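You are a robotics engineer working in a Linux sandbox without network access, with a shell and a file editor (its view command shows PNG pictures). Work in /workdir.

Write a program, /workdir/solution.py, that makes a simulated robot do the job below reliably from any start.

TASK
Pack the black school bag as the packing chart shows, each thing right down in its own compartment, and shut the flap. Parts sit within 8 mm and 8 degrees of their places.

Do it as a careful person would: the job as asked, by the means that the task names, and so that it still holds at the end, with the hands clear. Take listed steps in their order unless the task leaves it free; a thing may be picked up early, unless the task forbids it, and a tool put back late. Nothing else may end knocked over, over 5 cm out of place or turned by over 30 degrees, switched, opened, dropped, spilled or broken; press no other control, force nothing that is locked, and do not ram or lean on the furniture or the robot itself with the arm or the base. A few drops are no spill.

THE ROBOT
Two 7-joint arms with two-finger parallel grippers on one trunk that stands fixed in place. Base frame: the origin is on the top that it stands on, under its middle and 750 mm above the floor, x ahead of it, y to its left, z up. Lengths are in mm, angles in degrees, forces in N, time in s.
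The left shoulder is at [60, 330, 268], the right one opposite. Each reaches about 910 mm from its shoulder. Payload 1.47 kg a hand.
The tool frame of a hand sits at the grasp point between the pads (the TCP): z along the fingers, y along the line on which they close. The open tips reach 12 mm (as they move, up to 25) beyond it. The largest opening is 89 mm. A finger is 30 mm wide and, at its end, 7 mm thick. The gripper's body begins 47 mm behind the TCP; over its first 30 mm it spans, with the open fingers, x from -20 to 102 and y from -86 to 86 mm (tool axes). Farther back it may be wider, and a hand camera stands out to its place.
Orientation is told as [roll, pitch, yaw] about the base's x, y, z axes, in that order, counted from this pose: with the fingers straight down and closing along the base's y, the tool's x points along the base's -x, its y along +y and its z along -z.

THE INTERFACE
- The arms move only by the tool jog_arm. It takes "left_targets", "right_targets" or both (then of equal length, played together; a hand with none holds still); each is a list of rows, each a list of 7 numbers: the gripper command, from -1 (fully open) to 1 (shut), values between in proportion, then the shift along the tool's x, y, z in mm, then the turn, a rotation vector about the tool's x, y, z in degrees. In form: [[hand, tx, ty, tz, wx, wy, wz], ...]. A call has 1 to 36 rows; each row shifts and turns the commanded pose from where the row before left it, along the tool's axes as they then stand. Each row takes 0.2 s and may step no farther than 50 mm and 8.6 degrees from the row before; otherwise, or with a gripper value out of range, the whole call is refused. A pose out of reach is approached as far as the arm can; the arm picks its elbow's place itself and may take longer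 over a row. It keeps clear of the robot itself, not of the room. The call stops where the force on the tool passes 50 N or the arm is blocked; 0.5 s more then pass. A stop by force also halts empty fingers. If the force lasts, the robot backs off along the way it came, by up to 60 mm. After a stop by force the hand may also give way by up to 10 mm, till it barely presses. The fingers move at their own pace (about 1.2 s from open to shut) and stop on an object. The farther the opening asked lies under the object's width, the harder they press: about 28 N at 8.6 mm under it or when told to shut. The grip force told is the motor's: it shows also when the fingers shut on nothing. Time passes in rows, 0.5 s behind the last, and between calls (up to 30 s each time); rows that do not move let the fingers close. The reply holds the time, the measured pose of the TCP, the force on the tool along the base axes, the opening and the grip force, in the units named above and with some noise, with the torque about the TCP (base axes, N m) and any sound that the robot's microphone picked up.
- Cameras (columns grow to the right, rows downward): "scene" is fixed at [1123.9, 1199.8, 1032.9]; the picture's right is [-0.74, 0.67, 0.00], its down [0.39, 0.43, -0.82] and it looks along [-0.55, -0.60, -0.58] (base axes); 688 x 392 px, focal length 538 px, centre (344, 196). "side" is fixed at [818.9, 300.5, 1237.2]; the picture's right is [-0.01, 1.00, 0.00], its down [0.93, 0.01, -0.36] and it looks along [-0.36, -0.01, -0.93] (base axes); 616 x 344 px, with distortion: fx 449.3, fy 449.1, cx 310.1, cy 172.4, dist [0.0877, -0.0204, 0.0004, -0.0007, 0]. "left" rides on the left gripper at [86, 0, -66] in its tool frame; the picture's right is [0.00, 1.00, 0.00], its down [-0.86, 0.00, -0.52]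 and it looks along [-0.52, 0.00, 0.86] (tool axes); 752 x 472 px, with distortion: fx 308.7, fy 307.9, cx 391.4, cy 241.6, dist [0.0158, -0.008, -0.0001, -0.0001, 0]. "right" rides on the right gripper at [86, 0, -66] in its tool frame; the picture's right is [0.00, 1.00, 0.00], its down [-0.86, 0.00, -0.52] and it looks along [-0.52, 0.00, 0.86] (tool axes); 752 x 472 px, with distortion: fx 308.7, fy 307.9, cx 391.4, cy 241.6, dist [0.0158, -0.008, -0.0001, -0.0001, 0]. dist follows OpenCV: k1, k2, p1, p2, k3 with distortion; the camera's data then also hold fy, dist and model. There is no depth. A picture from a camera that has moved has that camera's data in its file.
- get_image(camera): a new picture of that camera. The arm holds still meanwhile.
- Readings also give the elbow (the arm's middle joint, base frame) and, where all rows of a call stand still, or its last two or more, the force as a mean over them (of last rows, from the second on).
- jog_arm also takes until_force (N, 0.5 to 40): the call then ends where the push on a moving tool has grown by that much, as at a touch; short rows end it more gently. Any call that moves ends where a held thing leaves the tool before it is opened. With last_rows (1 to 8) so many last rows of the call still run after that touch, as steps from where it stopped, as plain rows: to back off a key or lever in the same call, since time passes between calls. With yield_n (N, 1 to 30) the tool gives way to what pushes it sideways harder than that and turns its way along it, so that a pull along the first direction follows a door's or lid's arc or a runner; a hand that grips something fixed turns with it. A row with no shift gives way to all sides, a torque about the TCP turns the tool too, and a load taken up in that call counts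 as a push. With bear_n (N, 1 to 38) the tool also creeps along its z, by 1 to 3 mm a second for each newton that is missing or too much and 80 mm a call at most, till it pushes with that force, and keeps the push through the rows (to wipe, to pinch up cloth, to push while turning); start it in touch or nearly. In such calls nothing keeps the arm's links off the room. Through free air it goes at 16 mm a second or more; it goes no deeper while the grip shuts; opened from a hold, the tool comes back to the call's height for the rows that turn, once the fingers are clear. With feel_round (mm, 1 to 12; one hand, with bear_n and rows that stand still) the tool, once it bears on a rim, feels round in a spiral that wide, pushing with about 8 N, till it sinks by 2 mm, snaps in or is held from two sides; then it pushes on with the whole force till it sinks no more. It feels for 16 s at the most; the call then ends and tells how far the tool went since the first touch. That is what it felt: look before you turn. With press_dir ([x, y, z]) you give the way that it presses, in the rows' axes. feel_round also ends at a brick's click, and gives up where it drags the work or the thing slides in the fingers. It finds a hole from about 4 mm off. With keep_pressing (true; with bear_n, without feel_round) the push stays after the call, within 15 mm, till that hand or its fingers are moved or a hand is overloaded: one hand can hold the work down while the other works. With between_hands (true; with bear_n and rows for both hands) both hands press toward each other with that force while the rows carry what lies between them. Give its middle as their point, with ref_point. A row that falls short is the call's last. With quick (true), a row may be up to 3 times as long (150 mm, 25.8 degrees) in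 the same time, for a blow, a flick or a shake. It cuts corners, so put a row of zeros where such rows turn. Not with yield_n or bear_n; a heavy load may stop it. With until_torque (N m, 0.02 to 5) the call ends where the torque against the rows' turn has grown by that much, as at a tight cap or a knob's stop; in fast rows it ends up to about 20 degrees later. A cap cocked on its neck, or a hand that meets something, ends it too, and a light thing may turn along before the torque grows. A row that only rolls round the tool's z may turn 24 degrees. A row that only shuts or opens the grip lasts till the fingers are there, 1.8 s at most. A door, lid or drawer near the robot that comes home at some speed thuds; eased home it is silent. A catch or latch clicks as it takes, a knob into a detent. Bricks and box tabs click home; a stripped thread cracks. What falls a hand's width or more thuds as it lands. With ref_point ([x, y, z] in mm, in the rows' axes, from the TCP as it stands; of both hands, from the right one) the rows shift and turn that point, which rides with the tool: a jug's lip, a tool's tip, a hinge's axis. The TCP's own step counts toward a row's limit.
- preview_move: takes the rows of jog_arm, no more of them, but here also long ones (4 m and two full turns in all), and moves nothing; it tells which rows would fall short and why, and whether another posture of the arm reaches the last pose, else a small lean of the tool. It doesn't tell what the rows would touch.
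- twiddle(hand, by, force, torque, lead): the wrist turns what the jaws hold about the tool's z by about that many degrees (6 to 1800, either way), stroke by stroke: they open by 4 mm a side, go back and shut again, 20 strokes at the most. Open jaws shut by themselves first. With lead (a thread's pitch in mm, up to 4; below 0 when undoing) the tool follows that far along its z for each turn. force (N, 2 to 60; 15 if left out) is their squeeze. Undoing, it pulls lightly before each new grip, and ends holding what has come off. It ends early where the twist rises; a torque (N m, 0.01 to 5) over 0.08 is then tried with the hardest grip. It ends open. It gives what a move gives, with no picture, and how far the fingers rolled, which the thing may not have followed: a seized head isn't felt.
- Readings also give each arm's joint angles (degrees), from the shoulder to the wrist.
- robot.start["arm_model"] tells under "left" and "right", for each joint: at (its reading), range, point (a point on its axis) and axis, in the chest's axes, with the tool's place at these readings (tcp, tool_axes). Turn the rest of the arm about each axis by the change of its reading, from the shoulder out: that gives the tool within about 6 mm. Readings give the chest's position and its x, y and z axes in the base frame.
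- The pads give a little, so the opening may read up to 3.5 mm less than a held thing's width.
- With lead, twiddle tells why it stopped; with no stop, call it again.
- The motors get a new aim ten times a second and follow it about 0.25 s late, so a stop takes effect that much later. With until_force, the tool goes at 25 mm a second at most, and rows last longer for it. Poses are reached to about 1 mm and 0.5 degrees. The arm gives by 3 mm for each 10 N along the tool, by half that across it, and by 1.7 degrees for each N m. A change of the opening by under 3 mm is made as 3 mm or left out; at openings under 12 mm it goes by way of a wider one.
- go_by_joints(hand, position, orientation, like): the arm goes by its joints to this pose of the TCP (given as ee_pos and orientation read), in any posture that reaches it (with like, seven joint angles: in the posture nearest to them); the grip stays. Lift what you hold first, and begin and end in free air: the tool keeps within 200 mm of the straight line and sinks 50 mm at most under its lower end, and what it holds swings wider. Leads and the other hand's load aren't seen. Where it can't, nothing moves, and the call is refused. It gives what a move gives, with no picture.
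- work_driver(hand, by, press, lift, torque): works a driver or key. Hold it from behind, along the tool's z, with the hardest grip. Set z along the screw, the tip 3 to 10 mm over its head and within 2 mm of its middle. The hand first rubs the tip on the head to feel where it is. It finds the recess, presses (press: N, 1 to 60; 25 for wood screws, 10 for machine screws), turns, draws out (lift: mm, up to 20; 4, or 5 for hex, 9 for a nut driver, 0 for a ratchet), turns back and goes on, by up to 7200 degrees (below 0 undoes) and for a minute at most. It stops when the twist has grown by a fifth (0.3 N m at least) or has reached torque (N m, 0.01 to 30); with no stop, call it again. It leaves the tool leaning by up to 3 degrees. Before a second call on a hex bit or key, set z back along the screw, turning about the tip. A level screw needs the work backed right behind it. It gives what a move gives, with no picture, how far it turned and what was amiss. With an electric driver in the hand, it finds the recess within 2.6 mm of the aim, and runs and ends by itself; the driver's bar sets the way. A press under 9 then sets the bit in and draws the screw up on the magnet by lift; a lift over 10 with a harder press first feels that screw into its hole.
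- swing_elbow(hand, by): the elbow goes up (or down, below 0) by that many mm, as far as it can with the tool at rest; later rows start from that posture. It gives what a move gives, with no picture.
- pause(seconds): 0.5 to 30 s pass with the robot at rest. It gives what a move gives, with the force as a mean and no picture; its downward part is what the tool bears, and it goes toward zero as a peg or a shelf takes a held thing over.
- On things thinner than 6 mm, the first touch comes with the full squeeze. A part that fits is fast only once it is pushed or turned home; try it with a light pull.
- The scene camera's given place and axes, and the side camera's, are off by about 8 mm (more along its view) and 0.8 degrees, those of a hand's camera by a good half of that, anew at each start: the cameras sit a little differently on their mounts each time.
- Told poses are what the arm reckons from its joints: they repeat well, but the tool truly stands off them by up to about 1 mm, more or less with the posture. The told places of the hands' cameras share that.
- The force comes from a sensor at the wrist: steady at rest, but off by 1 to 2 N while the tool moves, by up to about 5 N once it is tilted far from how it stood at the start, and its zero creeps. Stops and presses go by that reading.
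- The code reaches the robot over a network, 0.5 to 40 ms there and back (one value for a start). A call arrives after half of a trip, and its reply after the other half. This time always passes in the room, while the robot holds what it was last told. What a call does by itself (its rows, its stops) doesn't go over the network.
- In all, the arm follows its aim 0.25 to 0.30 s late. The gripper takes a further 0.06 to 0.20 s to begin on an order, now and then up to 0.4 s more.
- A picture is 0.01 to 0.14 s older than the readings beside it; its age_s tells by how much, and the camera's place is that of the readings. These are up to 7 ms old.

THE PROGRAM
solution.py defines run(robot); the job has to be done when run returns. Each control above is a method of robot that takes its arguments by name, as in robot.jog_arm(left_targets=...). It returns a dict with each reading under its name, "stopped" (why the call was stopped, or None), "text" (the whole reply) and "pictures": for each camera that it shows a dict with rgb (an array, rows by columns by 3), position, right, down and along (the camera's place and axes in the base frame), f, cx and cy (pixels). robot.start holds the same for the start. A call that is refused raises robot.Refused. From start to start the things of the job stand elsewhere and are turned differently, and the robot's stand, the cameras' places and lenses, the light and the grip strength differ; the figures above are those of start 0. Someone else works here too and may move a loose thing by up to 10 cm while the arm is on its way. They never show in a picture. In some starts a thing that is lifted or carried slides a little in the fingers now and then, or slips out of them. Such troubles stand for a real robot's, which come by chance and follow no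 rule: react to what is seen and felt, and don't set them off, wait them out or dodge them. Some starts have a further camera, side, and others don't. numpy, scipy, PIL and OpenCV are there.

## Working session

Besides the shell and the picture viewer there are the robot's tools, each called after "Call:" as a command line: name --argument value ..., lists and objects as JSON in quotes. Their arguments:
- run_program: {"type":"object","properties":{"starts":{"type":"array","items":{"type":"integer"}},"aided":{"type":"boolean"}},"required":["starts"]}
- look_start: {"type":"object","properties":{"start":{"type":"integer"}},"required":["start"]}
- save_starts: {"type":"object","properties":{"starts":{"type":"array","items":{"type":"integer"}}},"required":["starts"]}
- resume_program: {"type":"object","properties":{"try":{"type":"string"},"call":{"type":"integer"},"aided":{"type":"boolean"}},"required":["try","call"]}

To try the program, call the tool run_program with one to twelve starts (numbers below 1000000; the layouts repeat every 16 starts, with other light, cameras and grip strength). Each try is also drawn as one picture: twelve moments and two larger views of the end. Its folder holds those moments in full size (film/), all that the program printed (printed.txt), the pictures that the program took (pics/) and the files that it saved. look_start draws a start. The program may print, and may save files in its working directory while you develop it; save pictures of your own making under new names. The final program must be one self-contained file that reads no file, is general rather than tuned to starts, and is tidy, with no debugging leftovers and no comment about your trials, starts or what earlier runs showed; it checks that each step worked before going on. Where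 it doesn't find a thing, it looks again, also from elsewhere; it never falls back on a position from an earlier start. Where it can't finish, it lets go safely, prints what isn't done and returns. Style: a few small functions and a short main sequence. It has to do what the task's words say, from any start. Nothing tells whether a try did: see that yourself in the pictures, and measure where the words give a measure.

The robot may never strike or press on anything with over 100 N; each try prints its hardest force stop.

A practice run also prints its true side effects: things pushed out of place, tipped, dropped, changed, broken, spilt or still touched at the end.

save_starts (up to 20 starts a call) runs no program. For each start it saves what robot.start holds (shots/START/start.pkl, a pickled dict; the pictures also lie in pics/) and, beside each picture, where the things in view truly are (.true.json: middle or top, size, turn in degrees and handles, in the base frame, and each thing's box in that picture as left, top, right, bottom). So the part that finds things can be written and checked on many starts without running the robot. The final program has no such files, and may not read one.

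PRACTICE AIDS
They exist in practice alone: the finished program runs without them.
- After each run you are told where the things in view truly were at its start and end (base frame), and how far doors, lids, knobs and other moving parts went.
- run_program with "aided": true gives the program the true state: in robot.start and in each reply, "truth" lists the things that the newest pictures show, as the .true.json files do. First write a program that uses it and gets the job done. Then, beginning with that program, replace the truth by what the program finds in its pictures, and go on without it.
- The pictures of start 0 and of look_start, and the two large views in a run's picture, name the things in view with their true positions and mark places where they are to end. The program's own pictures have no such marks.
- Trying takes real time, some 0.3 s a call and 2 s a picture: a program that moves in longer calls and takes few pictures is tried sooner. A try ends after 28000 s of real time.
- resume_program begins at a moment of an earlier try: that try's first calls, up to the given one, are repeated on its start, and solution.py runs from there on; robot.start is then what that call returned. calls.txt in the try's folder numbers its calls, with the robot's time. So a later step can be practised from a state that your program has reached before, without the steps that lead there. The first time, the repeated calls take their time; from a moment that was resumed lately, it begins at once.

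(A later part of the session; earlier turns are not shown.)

```bash
cd /workdir && ls && wc -l dev/*.py && cat mk.sh dall.sh && cat dev/p1_geo.py dev/p2_models.py
```

```text
ba.py
ba2.py
cg.py
ch.py
d1.py
d2.py
dall.sh
dev
dev_010
dev_022
dr.py
dry.py
ev.py
ev1.py
ev2.py
ev3.py
ev4.py
ev5.py
ev6.py
ev7.py
ev7.sh
fl.py
fl2.py
fl3.py
gs.py
km.py
le.py
le2.py
le3.py
le4.py
le5.py
lg.sh
mk.sh
mont.py
pics
rp.py
runs
sf.py
shapefit.py
shots
solution.py
start0
su.py
su2.py
sv.py
sv2.py
tl.py
tri.py
tu.py
tu2.py
tu3.py
v
vt.py
  177 dev/arm_old.py
   42 dev/base.py
   73 dev/dbg.py
   37 dev/drop1.py
   28 dev/e1.py
   33 dev/e2.py
   21 dev/e3.py
    9 dev/e4.py
   20 dev/e5.py
   12 dev/e6.py
   20 dev/e7.py
  143 dev/p1_geo.py
  197 dev/p2_models.py
  303 dev/p3_vision.py
  178 dev/p4_arm.py
  484 dev/p5_job.py
 1777 total
cd /workdir; cat dev/p1_geo.py dev/p2_models.py dev/p3_vision.py dev/p4_arm.py dev/p5_job.py dev/dbg.py > solution.py
for f in "$@"; do echo "ORIG_INSERT = insert" >> solution.py; cat dev/$f.py >> solution.py; done
python -c "import ast;ast.parse(open('solution.py').read())"
export OMP_NUM_THREADS=1
timeout 560 python dry.py 0 1 2 3 4 5 6 7 8 > /tmp/dA.txt 2>&1 &
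timeout 560 python dry.py 9 10 11 12 13 14 15 > /tmp/dB.txt 2>&1; wait
cat /tmp/dA.txt /tmp/dB.txt | tr '\n' ' ' | sed 's/start/\n/g; s/array//g; s/  */ /g' | tr -d "'" | cut -c1-230
"""Packs the school bag as its chart shows and shuts the flap.

Things are found by fitting models of their edges to the pictures of the hand cameras.
Lengths are in mm and angles in degrees. A thing's own x is its thickness, toward the front.
"""
from contextlib import suppress
from itertools import islice, product

import cv2
import numpy as np
from numpy.linalg import norm
from scipy.spatial.transform import Rotation

X, Y, Z = np.eye(3)
DOWN = np.diag([-1.0, 1.0, -1.0])       # the tool's axes at orientation zero
FULL_GAP = 89.0


class Trouble(Exception):
    """A step did not work."""


# ---------------------------------------------------------------- geometry

def unit(v):
    return v / (norm(v, axis=-1, keepdims=True) + 1e-12)


def turn(degrees):
    """The rotation matrix of a rotation vector."""
    return cv2.Rodrigues(np.radians(np.asarray(degrees, float)))[0]


def turn_of(R):
    return Rotation.from_matrix(R).as_rotvec(degrees=True)


def wrap(angle):
    return (angle + 180.0) % 360.0 - 180.0


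def grid(*spans):
    """All combinations of values, each axis given as (reach either way, spacing) or 0."""
    axes = [np.arange(-(s[0] // s[1]), s[0] // s[1] + 1) * s[1] if s else [0.0] for s in spans]
    return np.stack(np.meshgrid(*axes, indexing="ij"), -1).reshape(-1, len(spans)).astype(np.float32)


def twice(R):
    """The rotation as it acts on six-vectors of shift and turn."""
    return np.kron(np.eye(2), R)


def give(*spreads, axes=np.eye(3)):
    """The information matrix of a pose that may shift and turn by so much along these axes."""
    return twice(axes) @ np.diag(np.array(spreads, float) ** -2) @ twice(axes).T


class Pose:
    """A rigid placement; `a @ b` chains poses or maps points."""

    def __init__(self, p=(0, 0, 0), R=np.eye(3)):
        self.p, self.R = np.array(p, float), np.array(R, float)

    def __matmul__(self, other):
        if isinstance(other, Pose):
            return Pose(self @ other.p, self.R @ other.R)
        return np.asarray(other, float) @ self.R.T + self.p

    def inv(self):
        return Pose(-self.R.T @ self.p, self.R.T)

    def shifted(self, by):
        return Pose(self.p + by, self.R)

    def raised(self, by):
        return self.shifted(Z * by)

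    def at_height(self, z):
        return self.raised(z - self.p[2])

    def nudged(self, step):
        """Shifted and turned along its own axes by a six-vector."""
        return self @ Pose(step[:3], turn(step[3:]))

    def moved(self, step):
        """Shifted and turned along the base's axes by a six-vector."""
        return Pose(self.p + step[:3], turn(step[3:]) @ self.R)

    def step_to(self, other):
        rel = self.inv() @ other
        return np.r_[rel.p, turn_of(rel.R)]

    def near(self, other, distance, angle):
        step = self.step_to(other)
        return norm(step[:3]) < distance and norm(step[3:]) < angle

    @property
    def yaw(self):
        return np.degrees(np.arctan2(-self.R[0, 1], self.R[1, 1]))


def hand_pose(p, yaw, lean=0.0):
    """Fingers down at this yaw; lean tips the camera toward looking straight down."""
    return Pose(p, turn(Z * yaw) @ turn(Y * lean) @ DOWN)


def solids(pose, boxes, radius=0.0):
    """Boxes (low and high corner) as rows of centre, three axes, half size and a padding radius."""
    boxes = np.array(boxes, float).reshape(-1, 2, 3)
    return np.c_[pose @ boxes.mean(1), np.tile(pose.R.T.ravel(), (len(boxes), 1)),
                 abs(boxes[:, 1] - boxes[:, 0]) / 2, radius * np.ones(len(boxes))]


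def balls(centres, radii):
    return solids(Pose(), np.stack([centres, centres], 1), np.array(radii))


def clearance(a, b):
    """A lower bound of the least distance between two sets of solids."""
    apart = a[:, None, :3] - b[:, :3]
    axes_a, axes_b = a[:, 3:12].reshape(-1, 3, 3), b[:, 3:12].reshape(-1, 3, 3)
    local = np.einsum("ijk,jak->ija", apart, axes_b)
    outside = local - np.clip(local, -b[:, 12:15], b[:, 12:15])
    rough = norm(outside, axis=2) - (norm(a[:, 12:15], axis=1) + a[:, 15])[:, None] - b[:, 15]
    i, j = np.nonzero(rough < 60)
    if not len(i):
        return 60.0
    A, B = axes_a[i], axes_b[j]
    ways = unit(np.concatenate([A, B, np.cross(A[:, :, None], B[:, None]).reshape(-1, 9, 3), outside[i, j, None] @ B], 1))
    gaps = (abs(ways @ apart[i, j, :, None]) - abs(ways @ A.swapaxes(1, 2)) @ a[i, 12:15, None]
            - abs(ways @ B.swapaxes(1, 2)) @ b[j, 12:15, None])[..., 0]
    return min(60.0, (gaps.max(1) - a[i, 15] - b[j, 15]).min())


def hidden(eye, points, blockers):
    """Which points lie behind one of these solids."""
    axes, half = blockers[:, 3:12].reshape(-1, 3, 3), blockers[:, 12:15] + blockers[:, 15:]
    origin = np.einsum("jak,jk->ja", axes, eye - blockers[:, :3])
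    rays = ((points - eye) @ axes.reshape(-1, 3).T).reshape(len(points), len(axes), 3) + 1e-9
    enter, leave = (-half * np.sign(rays) - origin) / rays, (half * np.sign(rays) - origin) / rays
    enter, leave = enter.max(2), leave.min(2)
    return ((enter < leave) & (enter > 0) & (enter < 1)).any(1)


# ---------------------------------------------------------------- models of the things

HINGE, OPEN = np.array([-59, 0, 177]), 150      # the flap's axis in the bag, and how far it opens
BLACK = [(-0.03, blue, light) for blue in (0.04, 0.1) for light in (-0.8, -1.2, -1.7, -2.2, -2.8)]


def edge(a, b, face, other_face, rounding=0.0, shade=0.0):
    """Samples along an edge; shade tells whether `face` is lighter (1) or darker (-1) than what lies past it."""
    a, b = np.array(a, float), np.array(b, float)
    count = max(1, int(norm(b - a) / 5))
    points = a + np.outer(np.arange(count) + 0.5, b - a) / count
    return np.c_[points, np.tile(np.r_[unit(b - a), face, other_face, rounding, shade], (count, 1))]


def box_edges(low, high, rounding=0.0, only=None, shade=0.0):
    """The edges of a box; `only` lists the pairs of faces whose edges are wanted."""
    middle, half = (np.array(high) + low) / 2, (np.array(high) - low) / 2 - rounding
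    pairs = only or [(s * a, t * b) for a, b in ((Z, X), (Z, Y), (X, Y)) for s, t in product((1, -1), repeat=2)]
    ends = [(middle + (a + b) * half, np.cross(a, b) * half) for a, b in pairs]
    return np.vstack([edge(at - along, at + along, a, b, rounding, shade) for (at, along), (a, b) in zip(ends, pairs)])


def tube_edges(radius, low, high, rounding):
    """The sides and rims of a cylinder round z."""
    rows = [edge(Z * (low + rounding), Z * (high - rounding), a, b, radius) for a, b in product((X, -X), (Y, -Y))]
    for angle, (z, cap) in product(range(0, 360, 12), ((low + rounding, -Z), (high - rounding, Z))):
        out, along, _ = turn(Z * angle).T
        at = out * (radius - rounding) + Z * z
        rows.append(edge(at - along, at + along, cap, out, rounding))
    return np.vstack(rows)


class Thing:
    """A rigid model: its edges, the boxes round it, the boxes that hide its own far edges, its colours and its pose.

    A colour is log(red / green), log(blue / green) and log(brightness), all against those of the desk.
    Its telling colours are those that it is searched by; they cover about its share of it.
    """
    pose, share, handled = None, 1.0, False

    def __init__(self, name, edges, boxes, colours, inset=0.5):
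        self.name, self.edges, self.boxes = name, np.vstack(edges), np.sort(np.array(boxes, float), axis=1)
        self.core = self.boxes + [[inset], [-inset]]
        self.colours = self.telling = np.array(colours, np.float32)

    @property
    def stands(self):
        return self.pose.R[2, 2] > 0.99

    def solids(self, padding=0.0):
        return solids(self.pose, self.boxes, padding)


class Item(Thing):
    """One of the things to pack; place is the middle of its compartment's floor in the bag, home is where it was first seen."""
    freedom, home = give(5, 5, 2, 0.5, 0.5, 3), None

    def __init__(self, name, size, place, colours, rounding=0.0):
        self.size = np.array(size, float)
        half = self.size / 2
        super().__init__(name, [box_edges(-half, half, rounding)], [(-half, half)], colours, 0.5 + 0.3 * rounding)
        self.place = Pose(place).raised(half[2])
        self.width, self.round = self.size[0], False
        ways = np.eye(3), np.array([-Z, -X, Y]).T, np.array([X, -Z, Y]).T
        self.rests = [Pose(Z * (5 + abs(R[2]) @ half), R) for R in ways]
        self.inside = grid(*[(1, 0.5)] * 3) * (half - 3)

    @property
    def top(self):
        return self.pose.p[2] + abs(self.pose.R[2]) @ self.size / 2

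    def likes(self, pose):
        """The pose and those in which the thing would look the same, the nearest to how it was last seen first."""
        poses = [pose] + [pose @ Pose(R=turn(180 * axis)) for axis in (X, Y, Z) if not self.round]
        return sorted(poses, key=lambda like: -np.trace(like.R.T @ (self.pose or Pose()).R * (1, 1, 3)))

    def marks(self, R):
        """Points that show in its colours from above, when it is turned by R, and their weights."""
        points = self.inside @ R.T
        points = points[points[:, 2] > points[:, 2].max() - 1]
        return points, np.full(len(points), 1 / len(points) / self.share)


def make_flask():
    flask = Item("teal flask", (55, 55, 156), (-25, 119.7, 6), [(-0.88, 0.07, -0.45), (-0.62, 0.03, -0.5), (-0.38, 0, -0.5)])
    flask.edges = np.vstack([tube_edges(27.3, -78, 42.5, 3.5), tube_edges(20.7, 48.7, 77.6, 2.7)])
    flask.core = np.array([((-19, -19, -77), (19, 19, 42)), ((-14, -14, 42), (14, 14, 76))])
    flask.inside = np.array([turn(Z * angle) @ (24.5, 0, z) for angle in range(0, 360, 30) for z in (-60, -35, -10, 15, 42)])
    flask.rests[2] = Pose(R=turn(Z * 180)) @ flask.rests[1]
    flask.boxes = np.array([((-27.5, -16, -78), (27.5, 16, 46)), ((-16, -27.5, -78), (16, 27.5, 46)), ((-19, -19, 46), (19, 19, 78))])
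    flask.width, flask.round, flask.share = 41.5, True, 0.6
    return flask


def make_pencil_case():
    flowers = [(0.52, 0.12, 0.1), (-0.26, -0.2, 0.1), (-0.13, 0.27, 0.15), (-0.18, 0.06, 0.15)]
    case = Item("flowered pencil case", (32, 54, 158), (30, 119.7, 6), flowers + [(0.23, -0.18, 0.15), (0.12, -0.53, 0.15)], 7)
    case.telling, case.share = case.colours[:len(flowers)], 0.4
    case.inside = grid((12, 6), (21, 7), (72, 8))
    return case


def make_document_case():
    case = Item("document case", (18, 228, 162), (-44.2, -33, 6), [(-0.03, 0.14, 0.15)], 2)
    paper = np.array([5, 105, 73.5])
    case.edges = np.vstack([case.edges, box_edges(-paper, paper)])
    case.core = np.array([(0.5 - paper, paper - 0.5), ((-7, -30, 75), (7, 30, 79))])
    return case


def make_items():
    """The things in the order in which they are packed, so that none is in the way of the fingers later."""
    return [make_flask(),
            Item("red dictionary", (32, 140, 100), (56, -78.3, 40), [(0.92, -0.03, -0.7)]),
            make_pencil_case(),
            Item("pencil tin", (24, 82, 160), (56.2, 41.5, 6), [(-0.22, 0.52, -0.75), (-0.13, 0.4, -0.45)], 4),
            Item("green exercise book", (7, 226, 144), (22.2, -33, 6), [(-0.55, -0.38, -0.3)]),
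            Item("beige reading book", (17, 226, 150), (0.2, -33, 6), [(0.06, -0.18, 0.1)]),
            Item("white magazine", (7, 226, 156), (-21.7, -33, 6), [(-0.02, 0.08, 0.35)]),
            make_document_case()]


class Bag(Thing):
    """The bag without its flap: x to its front, the origin under its middle. It stands, or lies back on its open flap."""
    freedom, nudge = give(20, 20, 0.01, 0.01, 0.01, 5), give(1, 1, 0.01, 0.01, 0.01, 0.3)
    rests = Pose(), Pose(Z * 59.4, turn(-Y * 64))

    def __init__(self):
        back, front, right, left = (Z, -X), (Z, X), (Z, -Y), (Z, Y)
        dividers = [((x - 3, -150, 0), (x + 3, 85, top), [back, front, right])
                    for x, top in ((-30.2, 122.8), (-13.2, 117.8), (13.7, 112.8), (30.7, 107.7))]
        dividers += [((-55, 85, 0), (78, 89, 114), [right, left]),
                     ((4.7, 89, 0), (10.8, 150, 109), [back, front, left]),
                     ((49, 89, 0), (78, 150, 99), [back, left]),
                     ((34, -6, 0), (78, -2, 104), [right, left]),
                     ((34, -2, 0), (41.2, 85, 103.6), [front]),
                     ((71.1, -2, 0), (78, 85, 103.6), [back]),
                     ((34, -150, 0), (78, -6, 40), [right])]
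        edges = [box_edges(low, high, only=sides, shade=1) for low, high, sides in dividers]
        walls = [((-59, -150, 0), (-55, 150, 174)), ((79, -150, 0), (82, 150, 116))]
        for side in (Y, -Y):
            walls.append((side * 151 - X * 59, side * 154 + (78, 0, 172)))
            edges += [edge(side * 154 + (-54, 0, 172), side * 154 + (72, 0, 172), Z, side),
                      edge(side * 154 + (78, 0, 118), side * 154 + (78, 0, 170), X, side, shade=-1),
                      edge(side * 154.5 - X * 55, side * 154.5 + X * 78, side, -Z, shade=-1)]
            edges += [edge(side * 154.8 + (-54, 0, 171.2), side * 154.8 + (72, 0, 171.2), *faces, 1.4, 1)
                      for faces in ((Z, -side), (side, -Z))]
        pocket = ((82, -115, 20), (94.5, 115, 90))
        super().__init__("school bag", edges, walls + [d[:2] for d in dividers] + [pocket], BLACK)

    def marks(self, R):
        """Points of it and its open flap, which show black, and with negative weights points just beside them."""
        section = [(70, 20), (70, 100), (60, 130), (0, 165), (-50, 170), (-90, 195), (-130, 218), (-175, 245), (-155, 300)]
        within = [(x, y, z) for x, z in section for y in (-143, -128, -60, 60, 128, 143)]
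        beside = [(x, y, z) for x, z in section[2:] for y in (-168, 168)] + [(125, y, 20) for y in (-140, -70, 0, 70, 140)]
        return (within + beside) @ R.T, np.r_[[1 / len(within)] * len(within), [-0.6 / len(beside)] * len(beside)]


class Flap(Thing):
    """The bag's flap, the origin on its hinge; shut, it runs along x and its lip hangs down in front."""

    def __init__(self, bag):
        panel, lip = ((0, -155, -1.5), (147, 155, 1.5)), ((143.5, -155, -80), (147, 155, 0))
        edges = [box_edges(*panel, only=list(product((Z, -Z), (Y, -Y))), shade=-1),
                 box_edges(*lip, only=list(product((X, -X), (Y, -Y))), shade=-1)]
        super().__init__("flap", edges, [panel, lip, ((147, -17, -74), (165, 17, -50))], BLACK)
        self.bag, self.angle = bag, OPEN

    @property
    def pose(self):
        return self.bag.pose and self.bag.pose @ Pose(HINGE, turn(-Y * self.angle))

    def marks(self, R):
        points = grid((20, 20), (120, 30), 0) + (115, 0, 0)
        return points @ R.T, np.full(len(points), 1 / len(points))


def tip_reach(gap):
    """How far the finger tips reach beyond the TCP at this opening."""
    return np.sqrt(55.0 ** 2 - (gap / 2 - 9) ** 2) - 30.0


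def hand_boxes(gap):
    tip, inner = tip_reach(gap), gap / 2
    fingers = [((-15, s * inner, tip - end), (15, s * (inner + thick), tip - begin))
               for s in (1, -1) for begin, end, thick in ((0, 8, 7), (8, 45, 13), (42, tip + 80, max(42, 60 - inner)))]
    return fingers + [((-20, -52, -80), (20, 52, -55)), ((-38, -52, -160), (38, 52, -68)), ((38, -30, -115), (102, 30, -47))]


# The desk top, the wall, the post between the arms and the corner where the chart stands.
ROOM = np.vstack([solids(Pose(), [((-240, -400, -40), (560, 1400, 0)), ((-300, -1000, 0), (-240, 1400, 1200))]),
                  solids(Pose((30, 10, 0), turn(-14 * Y)), ((-45, -45, 0), (45, 45, 900))),
                  solids(Pose((215, 440, 0), turn(-26 * Y)), ((-150, 0, 0), (0, 500, 322)))])

# Where the bag and its flap may be, as long as it has not been seen.
UNSEEN = solids(Pose(), ((135, -150, 0), (560, 800, 330)))
```

```bash
cd /workdir && cat dev/p3_vision.py
```

```text
# ---------------------------------------------------------------- fitting models to pictures

POSTURE_SLACK = give(0.3, 0.3, 0.3, 0.07, 0.07, 0.07)


class Mount:
    """How a camera sits off its told place, and how sure that is."""

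    def __init__(self):
        self.step = np.zeros(6)
        self.information = give(6, 6, 6, 0.6, 0.6, 0.6)


class View:
    """A picture with its camera, and the parts of the robot that may hide things in it."""

    def __init__(self, picture, mount, blockers):
        axes = np.array([picture["right"], picture["down"], picture["along"]]).T
        self.told = Pose(picture["position"], Rotation.from_matrix(axes).as_matrix())
        self.mount, self.slack, self.blockers = mount, np.zeros(6), blockers
        self.focus = np.array([picture["f"], picture.get("fy", picture["f"])])
        self.centre = np.array([picture["cx"], picture["cy"]]) - 0.5
        self.bend = picture.get("dist", [0, 0])[:2]
        self.rgb = picture["rgb"].astype(np.float32)
        tone = cv2.GaussianBlur(100 * (self.rgb / np.percentile(self.rgb, 80)) ** np.float32(0.7), (0, 0), 0.6).astype(np.float32)
        colour = np.log(cv2.GaussianBlur(self.rgb, (0, 0), 0.7) + 6) @ np.float32([[1, 0, 1 / 3], [-1, -1, 1 / 3], [0, 1, 1 / 3]])
        self.colour = colour - np.median(colour[colour[..., 2] > np.median(colour[..., 2])], 0)
        self.slopes = [cv2.Sobel(tone, cv2.CV_32F, *way, scale=1 / 8) for way in ((1, 0), (0, 1))]

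    @property
    def pose(self):
        return self.told.nudged(self.mount.step + self.slack)

    def pixels(self, local):
        """Where points of the camera's frame show, and which of them are in the picture."""
        flat = local[..., :2] / np.maximum(local[..., 2:], 1)
        r2 = np.minimum((flat ** 2).sum(-1, keepdims=True), 3)
        at = flat * (1 + self.bend[0] * r2 + self.bend[1] * r2 ** 2) * self.focus + self.centre
        return at, (local[..., 2] > 25) & (at > 3).all(-1) & (at < np.array(self.rgb.shape[1::-1]) - 4).all(-1)


def likeness(colour, palette):
    """How well each of these colours suits one of the palette, from 0 to 1."""
    spreads = np.outer(0.035 + 0.2 * norm(palette[:, :2], axis=1), (1, 1, 0)) + (0, 0, 0.45)
    return np.exp(-0.5 * np.min([(((colour - c) / s) ** 2).sum(-1) for c, s in zip(palette, spreads)], 0)).astype(np.float32)


def sample(image, at):
    at = at.astype(np.float32)
    return cv2.remap(image, at[..., 0], at[..., 1], cv2.INTER_LINEAR, borderMode=cv2.BORDER_REPLICATE)


class Outline:
    """The visible edge samples of a thing in one view, and the contrast found across each."""

    def __init__(self, view, thing, others, reach):
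        point, along, face, other, (rounding, shade) = (*np.split(thing.edges[:, :12], 4, 1), thing.edges[:, 12:].T)
        camera = view.pose
        relative = camera.inv() @ thing.pose
        sight = unit(relative.inv().p - point)
        facing, other_facing = (face * sight).sum(1), (other * sight).sum(1)
        crease = (facing > 0) & (other_facing > 0)
        out = unit(face * abs(other_facing)[:, None] + other * abs(facing)[:, None])
        point = point + out * rounding[:, None]
        local = relative @ point
        at, seen = view.pixels(local)
        seen &= (facing * other_facing < 0) | crease & (rounding == 0) & ((np.minimum(facing, other_facing) > 0.06) | (shade > 0))
        blockers = np.vstack([view.blockers, solids(thing.pose, thing.core)]
                             + [o.solids(1.0) for o in others if o is not thing and o.pose is not None])
        seen[seen] = ~hidden(camera.p, thing.pose @ point[seen], blockers)
        local, point, at, shade = local[seen], point[seen], at[seen], shade[seen]
        plane = np.cross(local, along[seen] @ relative.R.T)
        outward = np.where(facing[seen, None] > 0, other[seen], out[seen]) @ relative.R.T
        plane *= np.sign((plane * outward).sum(1, keepdims=True)) / (norm(plane[:, :2], axis=1, keepdims=True) + 1e-9)
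        pull = plane * view.focus[0] / local[:, 2:]
        self.by_camera = -np.c_[pull, np.radians(np.cross(local, pull))]
        self.by_thing = np.c_[pull, np.radians(np.cross(local - relative.p, pull))] @ twice(camera.R).T
        self.view, self.thing, self.at, self.across = view, thing, at, plane[:, :2]
        self.local, self.inner = local, crease[seen] | (shade > 0)
        self.offsets = np.arange(-reach, reach + 0.1, 0.5)
        self.contrast = self.favour = np.zeros((0, len(self.offsets)))
        if len(at):
            line = at[:, None] + self.offsets[:, None] * self.across[:, None]
            self.contrast = self.profiles(line, shade)
            within, beyond = (likeness(sample(view.colour, line + k * self.across[:, None]), thing.colours) for k in (-2, 2))
            self.favour = np.where(self.inner[:, None], 1, (1 + within - beyond) / 2)

    def profiles(self, line, shade):
        aside = self.across[:, None, ::-1] * (1.7, -1.7)
        slope = sum(sample(image, line + k * aside) * self.across[:, axis, None, None]
                    for axis, image in enumerate(self.view.slopes) for k in (-1, 0, 1)) / 3
        return np.where(shade[:, None] == 0, norm(slope, axis=2) / 3 ** 0.5, -shade[:, None] * slope.mean(2)).clip(0)

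    def peaks(self):
        """How surely each place across each sample is the crest of an edge, from 0 to 1."""
        c = self.contrast
        crest = np.pad((c[:, 1:-1] > c[:, :-2]) & (c[:, 1:-1] >= c[:, 2:]), ((0, 0), (1, 1)))
        return crest * c ** 2 / (c ** 2 + 1.2 ** 2)

    def misses(self, spread):
        """For each sample the way to its likeliest edge, in pixels, and the trust in that."""
        peaks, rows = self.peaks(), np.arange(len(self.at))
        best = (peaks * self.favour * self.contrast ** 0.5 * np.exp(-0.5 * (self.offsets / spread) ** 2)).argmax(1).clip(1, len(self.offsets) - 2)
        before, top, after = (self.contrast[rows, best + k] for k in (-1, 0, 1))
        fine = (0.5 * (after - before) / np.maximum(2 * top - before - after, 1e-6)).clip(-0.5, 0.5)
        return self.offsets[best] + 0.5 * fine, peaks[rows, best]

    def borne_out(self):
        """How many samples meet an edge, with none of the thing's colours past it where the model has ended."""
        if not len(self.at):
            return 0.0
        view, (miss, trust) = self.view, self.misses(1.0)
        past = self.local + np.pad(self.across, ((0, 0), (0, 1))) * 5 * self.local[:, 2:] / view.focus[0]
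        ended = ~self.inner & ~hidden(view.pose.p, view.pose @ (3 * past), self.thing.solids())
        spill = ended * likeness(sample(view.colour, view.pixels(past)[0][None])[0], self.thing.colours)
        return (trust * (abs(miss) < 1.0) * (1 - spill)).sum()

    def votes(self, shifts, spread):
        """How well the edges are met when the samples shift as given, one column for each trial."""
        peaks = self.peaks() * self.favour
        table = np.zeros_like(peaks, np.float32)
        for k in range(-int(4 * spread), int(4 * spread) + 1):
            table = np.maximum(table, np.roll(peaks, k, 1) * np.exp(-0.125 * (k / spread) ** 2))
        table[:, [0, -1]] = 0
        column = (2 * shifts + (table.shape[1] / 2)).astype(np.int32).clip(0, table.shape[1] - 1)
        return np.take_along_axis(table, column, 1).sum(0)


def sweep(views, thing, others, steps, axes=np.eye(3), spread=1.5):
    """Move the thing by the one of these small steps, along these axes, that meets the most edges."""
    total, steps = np.zeros(len(steps)), (steps @ twice(axes).T).astype(np.float32)
    for view in views:
        outline = Outline(view, thing, others, 40)
        total += outline.votes(outline.by_thing.astype(np.float32) @ steps.T, spread)
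    thing.pose = thing.pose.moved(steps[((total + 1) * (1 - 0.004 * norm(steps, axis=1))).argmax()])


def line_up(view, thing, others):
    """Find roughly how far an uncalibrated camera is off, by the edges of one thing."""
    steps = grid((30, 2.5), (30, 2.5), (16, 4), 0, 0, (3, 1))
    outline = Outline(view, thing, others, 40)
    view.slack = view.slack + steps[outline.votes(outline.by_camera.astype(np.float32) @ steps.T, 1.5).argmax()]


def fit(views, freedoms, others, spreads=(3, 2, 1.5, 1, 1), calibrate=False):
    """Adjust the poses of things, given with their freedom, and the cameras till the edges agree."""
    things, mounts = list(freedoms), list({view.mount: 0 for view in views})
    slot = {key: np.arange(6) + 6 * i for i, key in enumerate(things + views + mounts)}
    begun = {thing: thing.pose for thing in things} | {mount: mount.step for mount in mounts}
    prior = np.zeros((6 * len(slot),) * 2)
    for key, at in slot.items():
        prior[np.ix_(at, at)] = key.information if key in mounts else freedoms.get(key, POSTURE_SLACK)
    for spread in spreads:
        outlines = [Outline(view, thing, others, 2 * spread + 1) for view in views for thing in things]
        miss, trust = map(np.concatenate, zip(*[outline.misses(spread) for outline in outlines]))
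        J, row = np.zeros((len(miss), len(prior))), 0
        for outline in outlines:
            block, row = J[row:row + len(outline.at)], row + len(outline.at)
            block[:, slot[outline.thing]] = outline.by_thing
            block[:, slot[outline.view]] = block[:, slot[outline.view.mount]] = outline.by_camera
        state = np.concatenate([twice(begun[thing].R) @ begun[thing].step_to(thing.pose) for thing in things] + [view.slack for view in views]
                               + [mount.step - begun[mount] for mount in mounts])
        step = np.zeros(len(prior))
        for _ in range(4):
            weight = 0.5 * trust / (1 + ((miss - J @ step) / (0.6 * spread)) ** 2) ** 2
            information = prior + J.T @ (J * weight[:, None])
            step = np.linalg.solve(information, J.T @ (weight * miss) - prior @ state)
        for thing in things:
            thing.pose = thing.pose.moved(step[slot[thing]])
        for view in views:
            view.slack = view.slack + step[slot[view]]
        for mount in mounts:
            mount.step = mount.step + step[slot[mount]]
    for mount in mounts:
        if calibrate:
            mount.information = np.linalg.inv(np.linalg.inv(information)[np.ix_(slot[mount], slot[mount])])
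        else:
            for view in views:
                view.slack = view.slack + (mount.step - begun[mount]) * (view.mount is mount)
            mount.step = begun[mount]


def support(views, thing, others):
    """The share of the thing's visible edges that the pictures bear out."""
    outlines = [Outline(view, thing, others, 3) for view in views]
    return sum(outline.borne_out() for outline in outlines) / (sum(len(outline.at) for outline in outlines) + 10)


def follow(views, thing, others, steps, freedom, axes=np.eye(3)):
    """Fit the thing where it is thought to be, or one of these steps away if that is clearly better; gives the support."""
    expected, results = thing.pose, []
    for handicap in (0, 0.1):
        thing.pose = expected
        if handicap:
            sweep(views, thing, others, steps, axes)
        fit(views, {thing: freedom}, others)
        results.append((support(views, thing, others) - handicap, thing.pose))
    thing.pose = max(results, key=lambda result: result[0])[1]
    return support(views, thing, others)


def coverage(views, maps, spots, points, weights):
    """How well the pictures show a thing's colours at these points round each spot."""
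    shown = [view.pixels(view.pose.inv() @ (spots[:, None] + points)) for view in views]
    return np.mean([np.where(seen, sample(likely, at), 0.2) @ weights for likely, (at, seen) in zip(maps, shown)], 0).clip(0)


def guesses(views, maps, thing, rest):
    """The best places on the desk, by colour, for the thing when it rests that way."""
    spots = grid((160, 5), (560, 5), 0) + (390, 200, rest.p[2])
    widened = [cv2.dilate(likely, np.ones((31, 31))) for likely in maps]
    spots = spots[coverage(views, widened, spots, Z * thing.marks(rest.R)[0][:, 2].mean(), [1]) > 0.5]
    if not len(spots):
        return
    turns = [turn(Z * yaw) @ rest.R for yaw in range(-88, 90, 4)]
    scores = np.array([coverage(views, maps, spots, *thing.marks(R)) for R in turns])
    while scores.max() > 0.35:
        way, spot = np.unravel_index(scores.argmax(), scores.shape)
        yield Pose(spots[spot], turns[way])
        scores[:, norm(spots - spots[spot], axis=1) < 25] = 0


def borders(view, likely, angle):
    """A half-size map of the straight edges that face this way and have the likely colours behind them."""
    c, s = np.cos(angle), np.sin(angle)
    across, along = (norm(a * view.slopes[0] + b * view.slopes[1], axis=2) for a, b in ((c, s), (-s, c)))
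    crisp = (across - 2 * along).clip(0) ** 2
    within, beyond = (np.roll(likely, (round(k * s), round(k * c)), (0, 1)) for k in (4, -4))
    edges = cv2.dilate(np.float32(crisp / (crisp + 3) * within ** 0.5 * (1 - 0.8 * beyond)), np.ones((3, 3)))
    stroke = cv2.line(np.zeros((17, 17)), *[(round(8 - k * s), round(8 + k * c)) for k in (8, -8)], 1)
    return cv2.filter2D(edges, -1, stroke / stroke.sum())[::2, ::2] ** 2


def rim_scores(view, table, half, places, turns):
    """How well the rims of a slab at many poses lie on the borders, which the table holds for 16 directions."""
    corners, axes = half * [(0, 1, 1), (0, -1, 1), (0, -1, -1), (0, 1, -1)], turns.as_matrix()
    rims = np.linspace(corners, np.roll(corners, -1, 0), 13, axis=1)[:, 1::2]
    eye, middles = (view.pose.p - places)[:, None] @ axes, rims.mean(1)
    facing = np.sign(eye[..., :1])
    outermost = -facing * np.sign(((eye - middles) * middles).sum(-1, keepdims=True)) * half * X
    points = places[:, None, None] + (rims + outermost[:, :, None]) @ axes.swapaxes(1, 2)[:, None]
    at, seen = view.pixels(view.pose.inv() @ points)
    run = (at[:, :, -1] - at[:, :, 0]) * facing
    way = np.rint(np.arctan2(run[..., :1], -run[..., 1:]) * 8 / np.pi).astype(int)
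    column, row = np.moveaxis((at / 2 + 0.5).astype(int) * seen[..., None], -1, 0)
    return (np.where(seen, table[way, row, column], 0.1).mean(2) * np.minimum(1, norm(run, axis=2) / 50)).mean(1)


def tumbles(views, maps, thing, middle):
    """The likeliest poses of the thing at any height and slant round that spot, bred from random ones."""
    spots = grid((216, 12), (216, 12), (108, 12)) + np.r_[middle[:2], 120]
    coloured = coverage(views, [cv2.dilate(likely, np.ones((31, 31))) for likely in maps], spots, np.zeros((1, 3)), [1])
    sharp = [[borders(view, likely, way * np.pi / 8) for way in range(16)] for view, likely in zip(views, maps)]
    dice = np.random.default_rng(0)
    places, turns = dice.choice(spots[np.argsort(-coloured)[:3000]], 12000), Rotation.random(12000, dice)
    for reach, size in ((30, 19), (22, 13), (16, 9), (11, 7), (8, 5), (5, 3), (3, 1)):
        tables = [np.array([cv2.GaussianBlur(cv2.dilate(m, np.ones((size, size))), (0, 0), size / 3) for m in ms]) for ms in sharp]
        scores = np.zeros(len(places))
        for spread in [0] + [reach] * (3 + 50 // reach):
            shift, twist = dice.normal(0, spread, (2, len(places), 3))
            trial = places + shift / 2.5, Rotation.from_rotvec(twist / 4, degrees=True) * turns
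            new = sum(rim_scores(view, table, thing.size / 2, *trial) for view, table in zip(views, tables))
            better = new >= scores
            places[better], turns[better], scores[better] = trial[0][better], trial[1][better], new[better]
        fittest = np.argsort(-scores)[:len(scores) // 2]
        places, turns = places[fittest], turns[fittest]
    poses = [Pose(*pair) for pair in zip(places, turns.as_matrix())]
    while poses:
        likes = thing.likes(poses[0])
        yield likes[0]
        poses = [pose for pose in poses if not any(pose.near(like, 20, 14) for like in likes)]


def recognise(views, thing, others, fallen_near=None):
    """Search the pictures for the thing by its colours and edges, where no other is; tells whether it was found."""
    known, maps = thing.pose, [likeness(view.colour, thing.telling) for view in views]
    taken = np.vstack([ROOM] + [other.solids() for other in others if other.pose and other is not thing])

    def overlap(pose):
        return -clearance(solids(pose, thing.boxes), taken)

    def best_free(poses, count, handicap):
        return [(handicap, pose) for pose in islice((pose for pose in poses if overlap(pose) < 12), count)]
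    candidates = [(1.0, known)] * bool(known)
    for rest, count, handicap in zip(thing.rests, (3, 2, 1), (0.9, 0.9, 0.7)):
        candidates += best_free(guesses(views, maps, thing, rest), count, handicap)
    steps, freedom, leeway = [grid((6, 1.5), (6, 1.5), 0, 0, 0, (3, 1))], thing.freedom, 8 if thing.handled else 4
    if fallen_near is not None:
        candidates += best_free(tumbles(views, maps, thing, fallen_near), 6, 0.9)
        steps, freedom = [grid(*[(2 * k, k)] * 3, *[(k, k / 2)] * 3) for k in (5, 2)], thing.freedom / 30
    best, merit = None, 0.3
    for handicap, thing.pose in candidates:
        sweep(views, thing, others, grid((24, 3), (24, 3), 0, 0, 0, (9, 1.5)), spread=2.5)
        for trials in steps:
            sweep(views, thing, others, trials)
        fit(views, {thing: freedom}, others)
        colours = coverage(views, maps, thing.pose.p[None], *thing.marks(thing.pose.R))[0]
        score = handicap * support(views, thing, others) * min(1, colours) ** 0.5
        if score > merit and overlap(thing.pose) < leeway:
            best, merit = thing.pose, score
    thing.pose, thing.merit = best or known, merit
    return best is not None
```

```bash
cd /workdir && cat dev/p4_arm.py
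```

```text
# ---------------------------------------------------------------- the arms

CAMERA = Pose((86, 0, -66), turn(Y * -31.0) @ turn(Z * 90.0))      # in the tool's frame


def viewpoint(target, azimuth, elevation, distance):
    """The hand pose whose camera sees the target from that side, clear of the fingers."""
    eye = target + distance * turn(Z * azimuth) @ turn(-Y * elevation) @ X
    hand = hand_pose((0, 0, 0), azimuth + 180, elevation - 70)
    return hand.shifted(eye - hand @ CAMERA.p)


class Arm:
    """One arm: its readings, a model of its joints, and its moves."""

    def __init__(self, robot, side):
        self.robot, self.side, self.mount = robot, side, Mount()
        model = robot.start["arm_model"][side]
        chest = Pose(robot.start["chest position"], np.array(robot.start["chest axes"]).T)
        self.q0, self.limits = np.array(model["at"]), np.array(model["range"]) + (5, -5)
        self.limits[3] = 25, 166
        self.points, self.axes = chest @ model["point"], unit(np.array(model["axis"]) @ chest.R.T)
        self.sense = np.sign(self.axes[0, 2])
        self.heard = []
        self.read(robot.start)
        self.tool0 = self.aim = self.pose
        self.command, self.post, self.load = -1.0, None, None

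    def read(self, reply):
        position, angles, self.q, self.gap = (
            np.array(reply[f"{self.side}_{name}"]) for name in ("ee_pos", "orientation", "joint angles", "finger_gap"))
        self.pose = Pose(position, Rotation.from_euler("xyz", angles, degrees=True).as_matrix() @ DOWN)
        self.stopped = reply.get("stopped")
        self.heard.append(reply.get("heard"))

    def chain(self, q):
        """The tool's pose and the joints' points and axes at these joint angles."""
        turns = Rotation.from_rotvec(self.axes * (q - self.q0)[:, None], degrees=True).as_matrix()
        R, p, points, axes = np.eye(3), np.zeros(3), [], []
        for point, axis, rotation in zip(self.points, self.axes, turns):
            points.append(R @ point + p)
            axes.append(R @ axis)
            R = R @ rotation
            p = points[-1] - R @ point
        return Pose(p, R) @ self.tool0, np.array(points), np.array(axes)

    def links(self, q):
        """Balls that fill the arm from its shoulder to its wrist."""
        _, points, axes = self.chain(q)
        shoulder, elbow, wrist, flange = points[[0, 3, 4, 6]]
        bulge, up = self.sense * axes[1:3]
        upper = ((85, 0, 57), (40, 0, 58), (85, 40, 55), (80, 78, 62), (45, 115, 68), (0, 55, 54), (0, 110, 64), (0, 160, 58),
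                 (0, 215, 52), (0, 260, 48))
        centres = [shoulder + 25 * np.cross(axes[1], Z) - 7 * bulge - 18 * Z] + [shoulder + b * bulge + u * up for b, u, _ in upper]
        centres += [elbow + side * axes[3] for side in (-60, 0, 60)] + list(np.linspace(elbow, wrist, 7)[1:])
        centres += [wrist + side * axes[5] for side in (-45, 45)] + list(np.linspace(wrist, flange, 3)[1:])
        return balls(centres, [45] + [ball[2] for ball in upper] + [48] * (len(centres) - len(upper) - 1))

    def hand(self):
        return solids(self.pose, hand_boxes(self.gap))

    def swept(self, pose):
        """The open hand at this pose, and a ball round it that is sure to contain what it holds."""
        return np.vstack([solids(pose, hand_boxes(FULL_GAP)), balls([pose.p], [norm(self.load.size) - 25 if self.load else 0])])

    def solve(self, q, pose, rounds, free=np.ones(7)):
        """Joint angles near q that reach the pose, changed by least squares as the arm itself does; else None."""
        for _ in range(rounds):
            tool, points, axes = self.chain(q)
            miss = np.r_[pose.p - tool.p, 4 * np.degrees(cv2.Rodrigues(pose.R @ tool.R.T)[0][:, 0])]
            if norm(miss) < 1:
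                return q
            J = np.r_[np.radians(np.cross(axes, tool.p - points).T), 4 * axes.T] * free
            step = J.T @ np.linalg.solve(J @ J.T + 0.02 * np.eye(6), miss)
            q = np.clip(q + step * min(1, 25 / abs(step).max()), *self.limits.T)
        return None

    def bearing(self, p):
        return np.degrees(np.arctan2(*(p - self.points[0])[1::-1]))

    def split(self, pose):
        """An orientation as a lean off the vertical and a wrist roll that is 0 in the middle of its range."""
        axis = np.cross(-Z, pose.R[:, 2])
        lean = unit(axis) * np.degrees(np.arctan2(norm(axis), -pose.R[2, 2]))
        return lean, wrap(Pose(R=turn(-lean) @ pose.R).yaw - self.bearing(pose.p) - 180)

    def postures(self, pose):
        """Elbow-up postures that reach the pose, for a range of angles of the first joint."""
        straight = self.sense * self.bearing(pose.p - 247 * pose.R[:, 2])
        for twist in (0, 25, -25, 50, 38, 12, 62, 75, -50, 100):
            first = np.array([straight + twist, -10, -twist, 110, 0, 80, -self.sense * self.split(pose)[1]])
            q = self.solve(first, pose, 25, np.arange(7) > 0)
            if q is not None:
                yield q

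    def path(self, start, goals, step=35.0, spin=7.0):
        """Poses along straight lines through the goals, the wrist rolling the way that its range allows."""
        poses = []
        for a, b in zip([start, *goals], goals):
            (lean_a, roll_a), (lean_b, roll_b) = self.split(a), self.split(b)
            if a.near(b, np.inf, 30):
                roll_b = roll_a + wrap(roll_b - roll_a)
            begin, end = np.r_[a.p, lean_a, roll_a + self.bearing(a.p)], np.r_[b.p, lean_b, roll_b + self.bearing(b.p)]
            count = int(max(norm((end - begin)[:3]) / step, norm((end - begin)[3:]) / spin)) + 1
            poses += [Pose(v[:3], turn(v[3:6]) @ turn(Z * (v[6] + 180)) @ DOWN) for v in np.linspace(begin, end, count + 1)[1:]]
        return poses

    def room(self, q, obstacles):
        """The room round the links; the shoulder, which is always near the flap, needs less of it."""
        links = self.links(q)
        return min(4 * clearance(links[:9], obstacles), clearance(links[9:], obstacles))

    def room_along(self, q, poses, obstacles):
        """The least room that the links have on the way through these poses; negative if it is out of reach."""
        room = 60.0
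        for pose in poses:
            q = self.solve(q, pose, 6)
            if q is None or room < 0:
                return -100.0
            room = min(room, self.room(q, obstacles), 5 + 2 * abs(q[:, None] - self.limits).min())
        return room

    def room_swinging(self, start, end, obstacles):
        """The least room that the arm and the hand have between two postures; a tight start is allowed for."""
        between = np.linspace(start, end, 2 + int(abs(end - start).max() / 8))
        rooms = [min(self.room(q, obstacles), clearance(self.swept(self.chain(q)[0]), obstacles)) for q in between]
        return min(rooms[-1], min(rooms) + max(0, 6 - rooms[0]))

    def lifted(self, q):
        """A posture like q with the hand held high, as a way round what stands on the desk."""
        pose = self.chain(q)[0]
        high = self.solve(q, pose.at_height(max(480, pose.p[2])), 25)
        return q if high is None else high

    def rows(self, poses):
        return [[self.command] + a.step_to(b).tolist() for a, b in zip([self.aim] + poses, poses)]

    def settle(self, reply, goal):
        self.read(reply)
        reached = not self.stopped and self.pose.near(goal, 6, 3)
        self.aim = goal if reached else self.pose
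        return reached

    def move(self, *goals, step=35.0, spin=7.0, **options):
        """Go straight through the goals; tells whether the last one was reached."""
        poses = self.path(self.aim, goals, step, spin)
        for i in range(0, len(poses), 36):
            part = poses[i:i + 36]
            if not self.settle(self.robot.jog_arm(**{f"{self.side}_targets": self.rows(part)}, **options), part[-1]):
                return False
        return True

    def feel(self, goal, step=5.0, force=5.0):
        """Go slowly to the goal; tells whether it was reached without a touch."""
        return self.move(goal, step=step, spin=2.0, until_force=force)

    def swing(self, pose, q, split=True):
        """Go by the joints, through free air, to this pose and posture; in two halves if it is refused whole."""
        angles = Rotation.from_matrix(pose.R @ DOWN).as_euler("xyz", degrees=True)
        try:
            reply = self.robot.go_by_joints(hand=self.side, position=pose.p.tolist(), orientation=angles.tolist(), like=q.tolist())
        except self.robot.Refused:
            half = (self.q + q) / 2
            return split and self.swing(self.chain(half)[0], half, False) and self.swing(pose, q, False)
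        return self.settle(reply, pose)

    def rise(self, height):
        self.move(self.aim.at_height(max(height, self.aim.p[2])))

    def withdraw(self, height):
        self.move(self.aim @ Pose(-Z * 60), step=20)
        self.rise(height)

    def open_to(self, gap):
        self.command = float(np.clip(1 - 2 * gap / FULL_GAP, -1, 1))
        self.read(self.robot.jog_arm(**{f"{self.side}_targets": [[self.command, 0, 0, 0, 0, 0, 0]]}))
```

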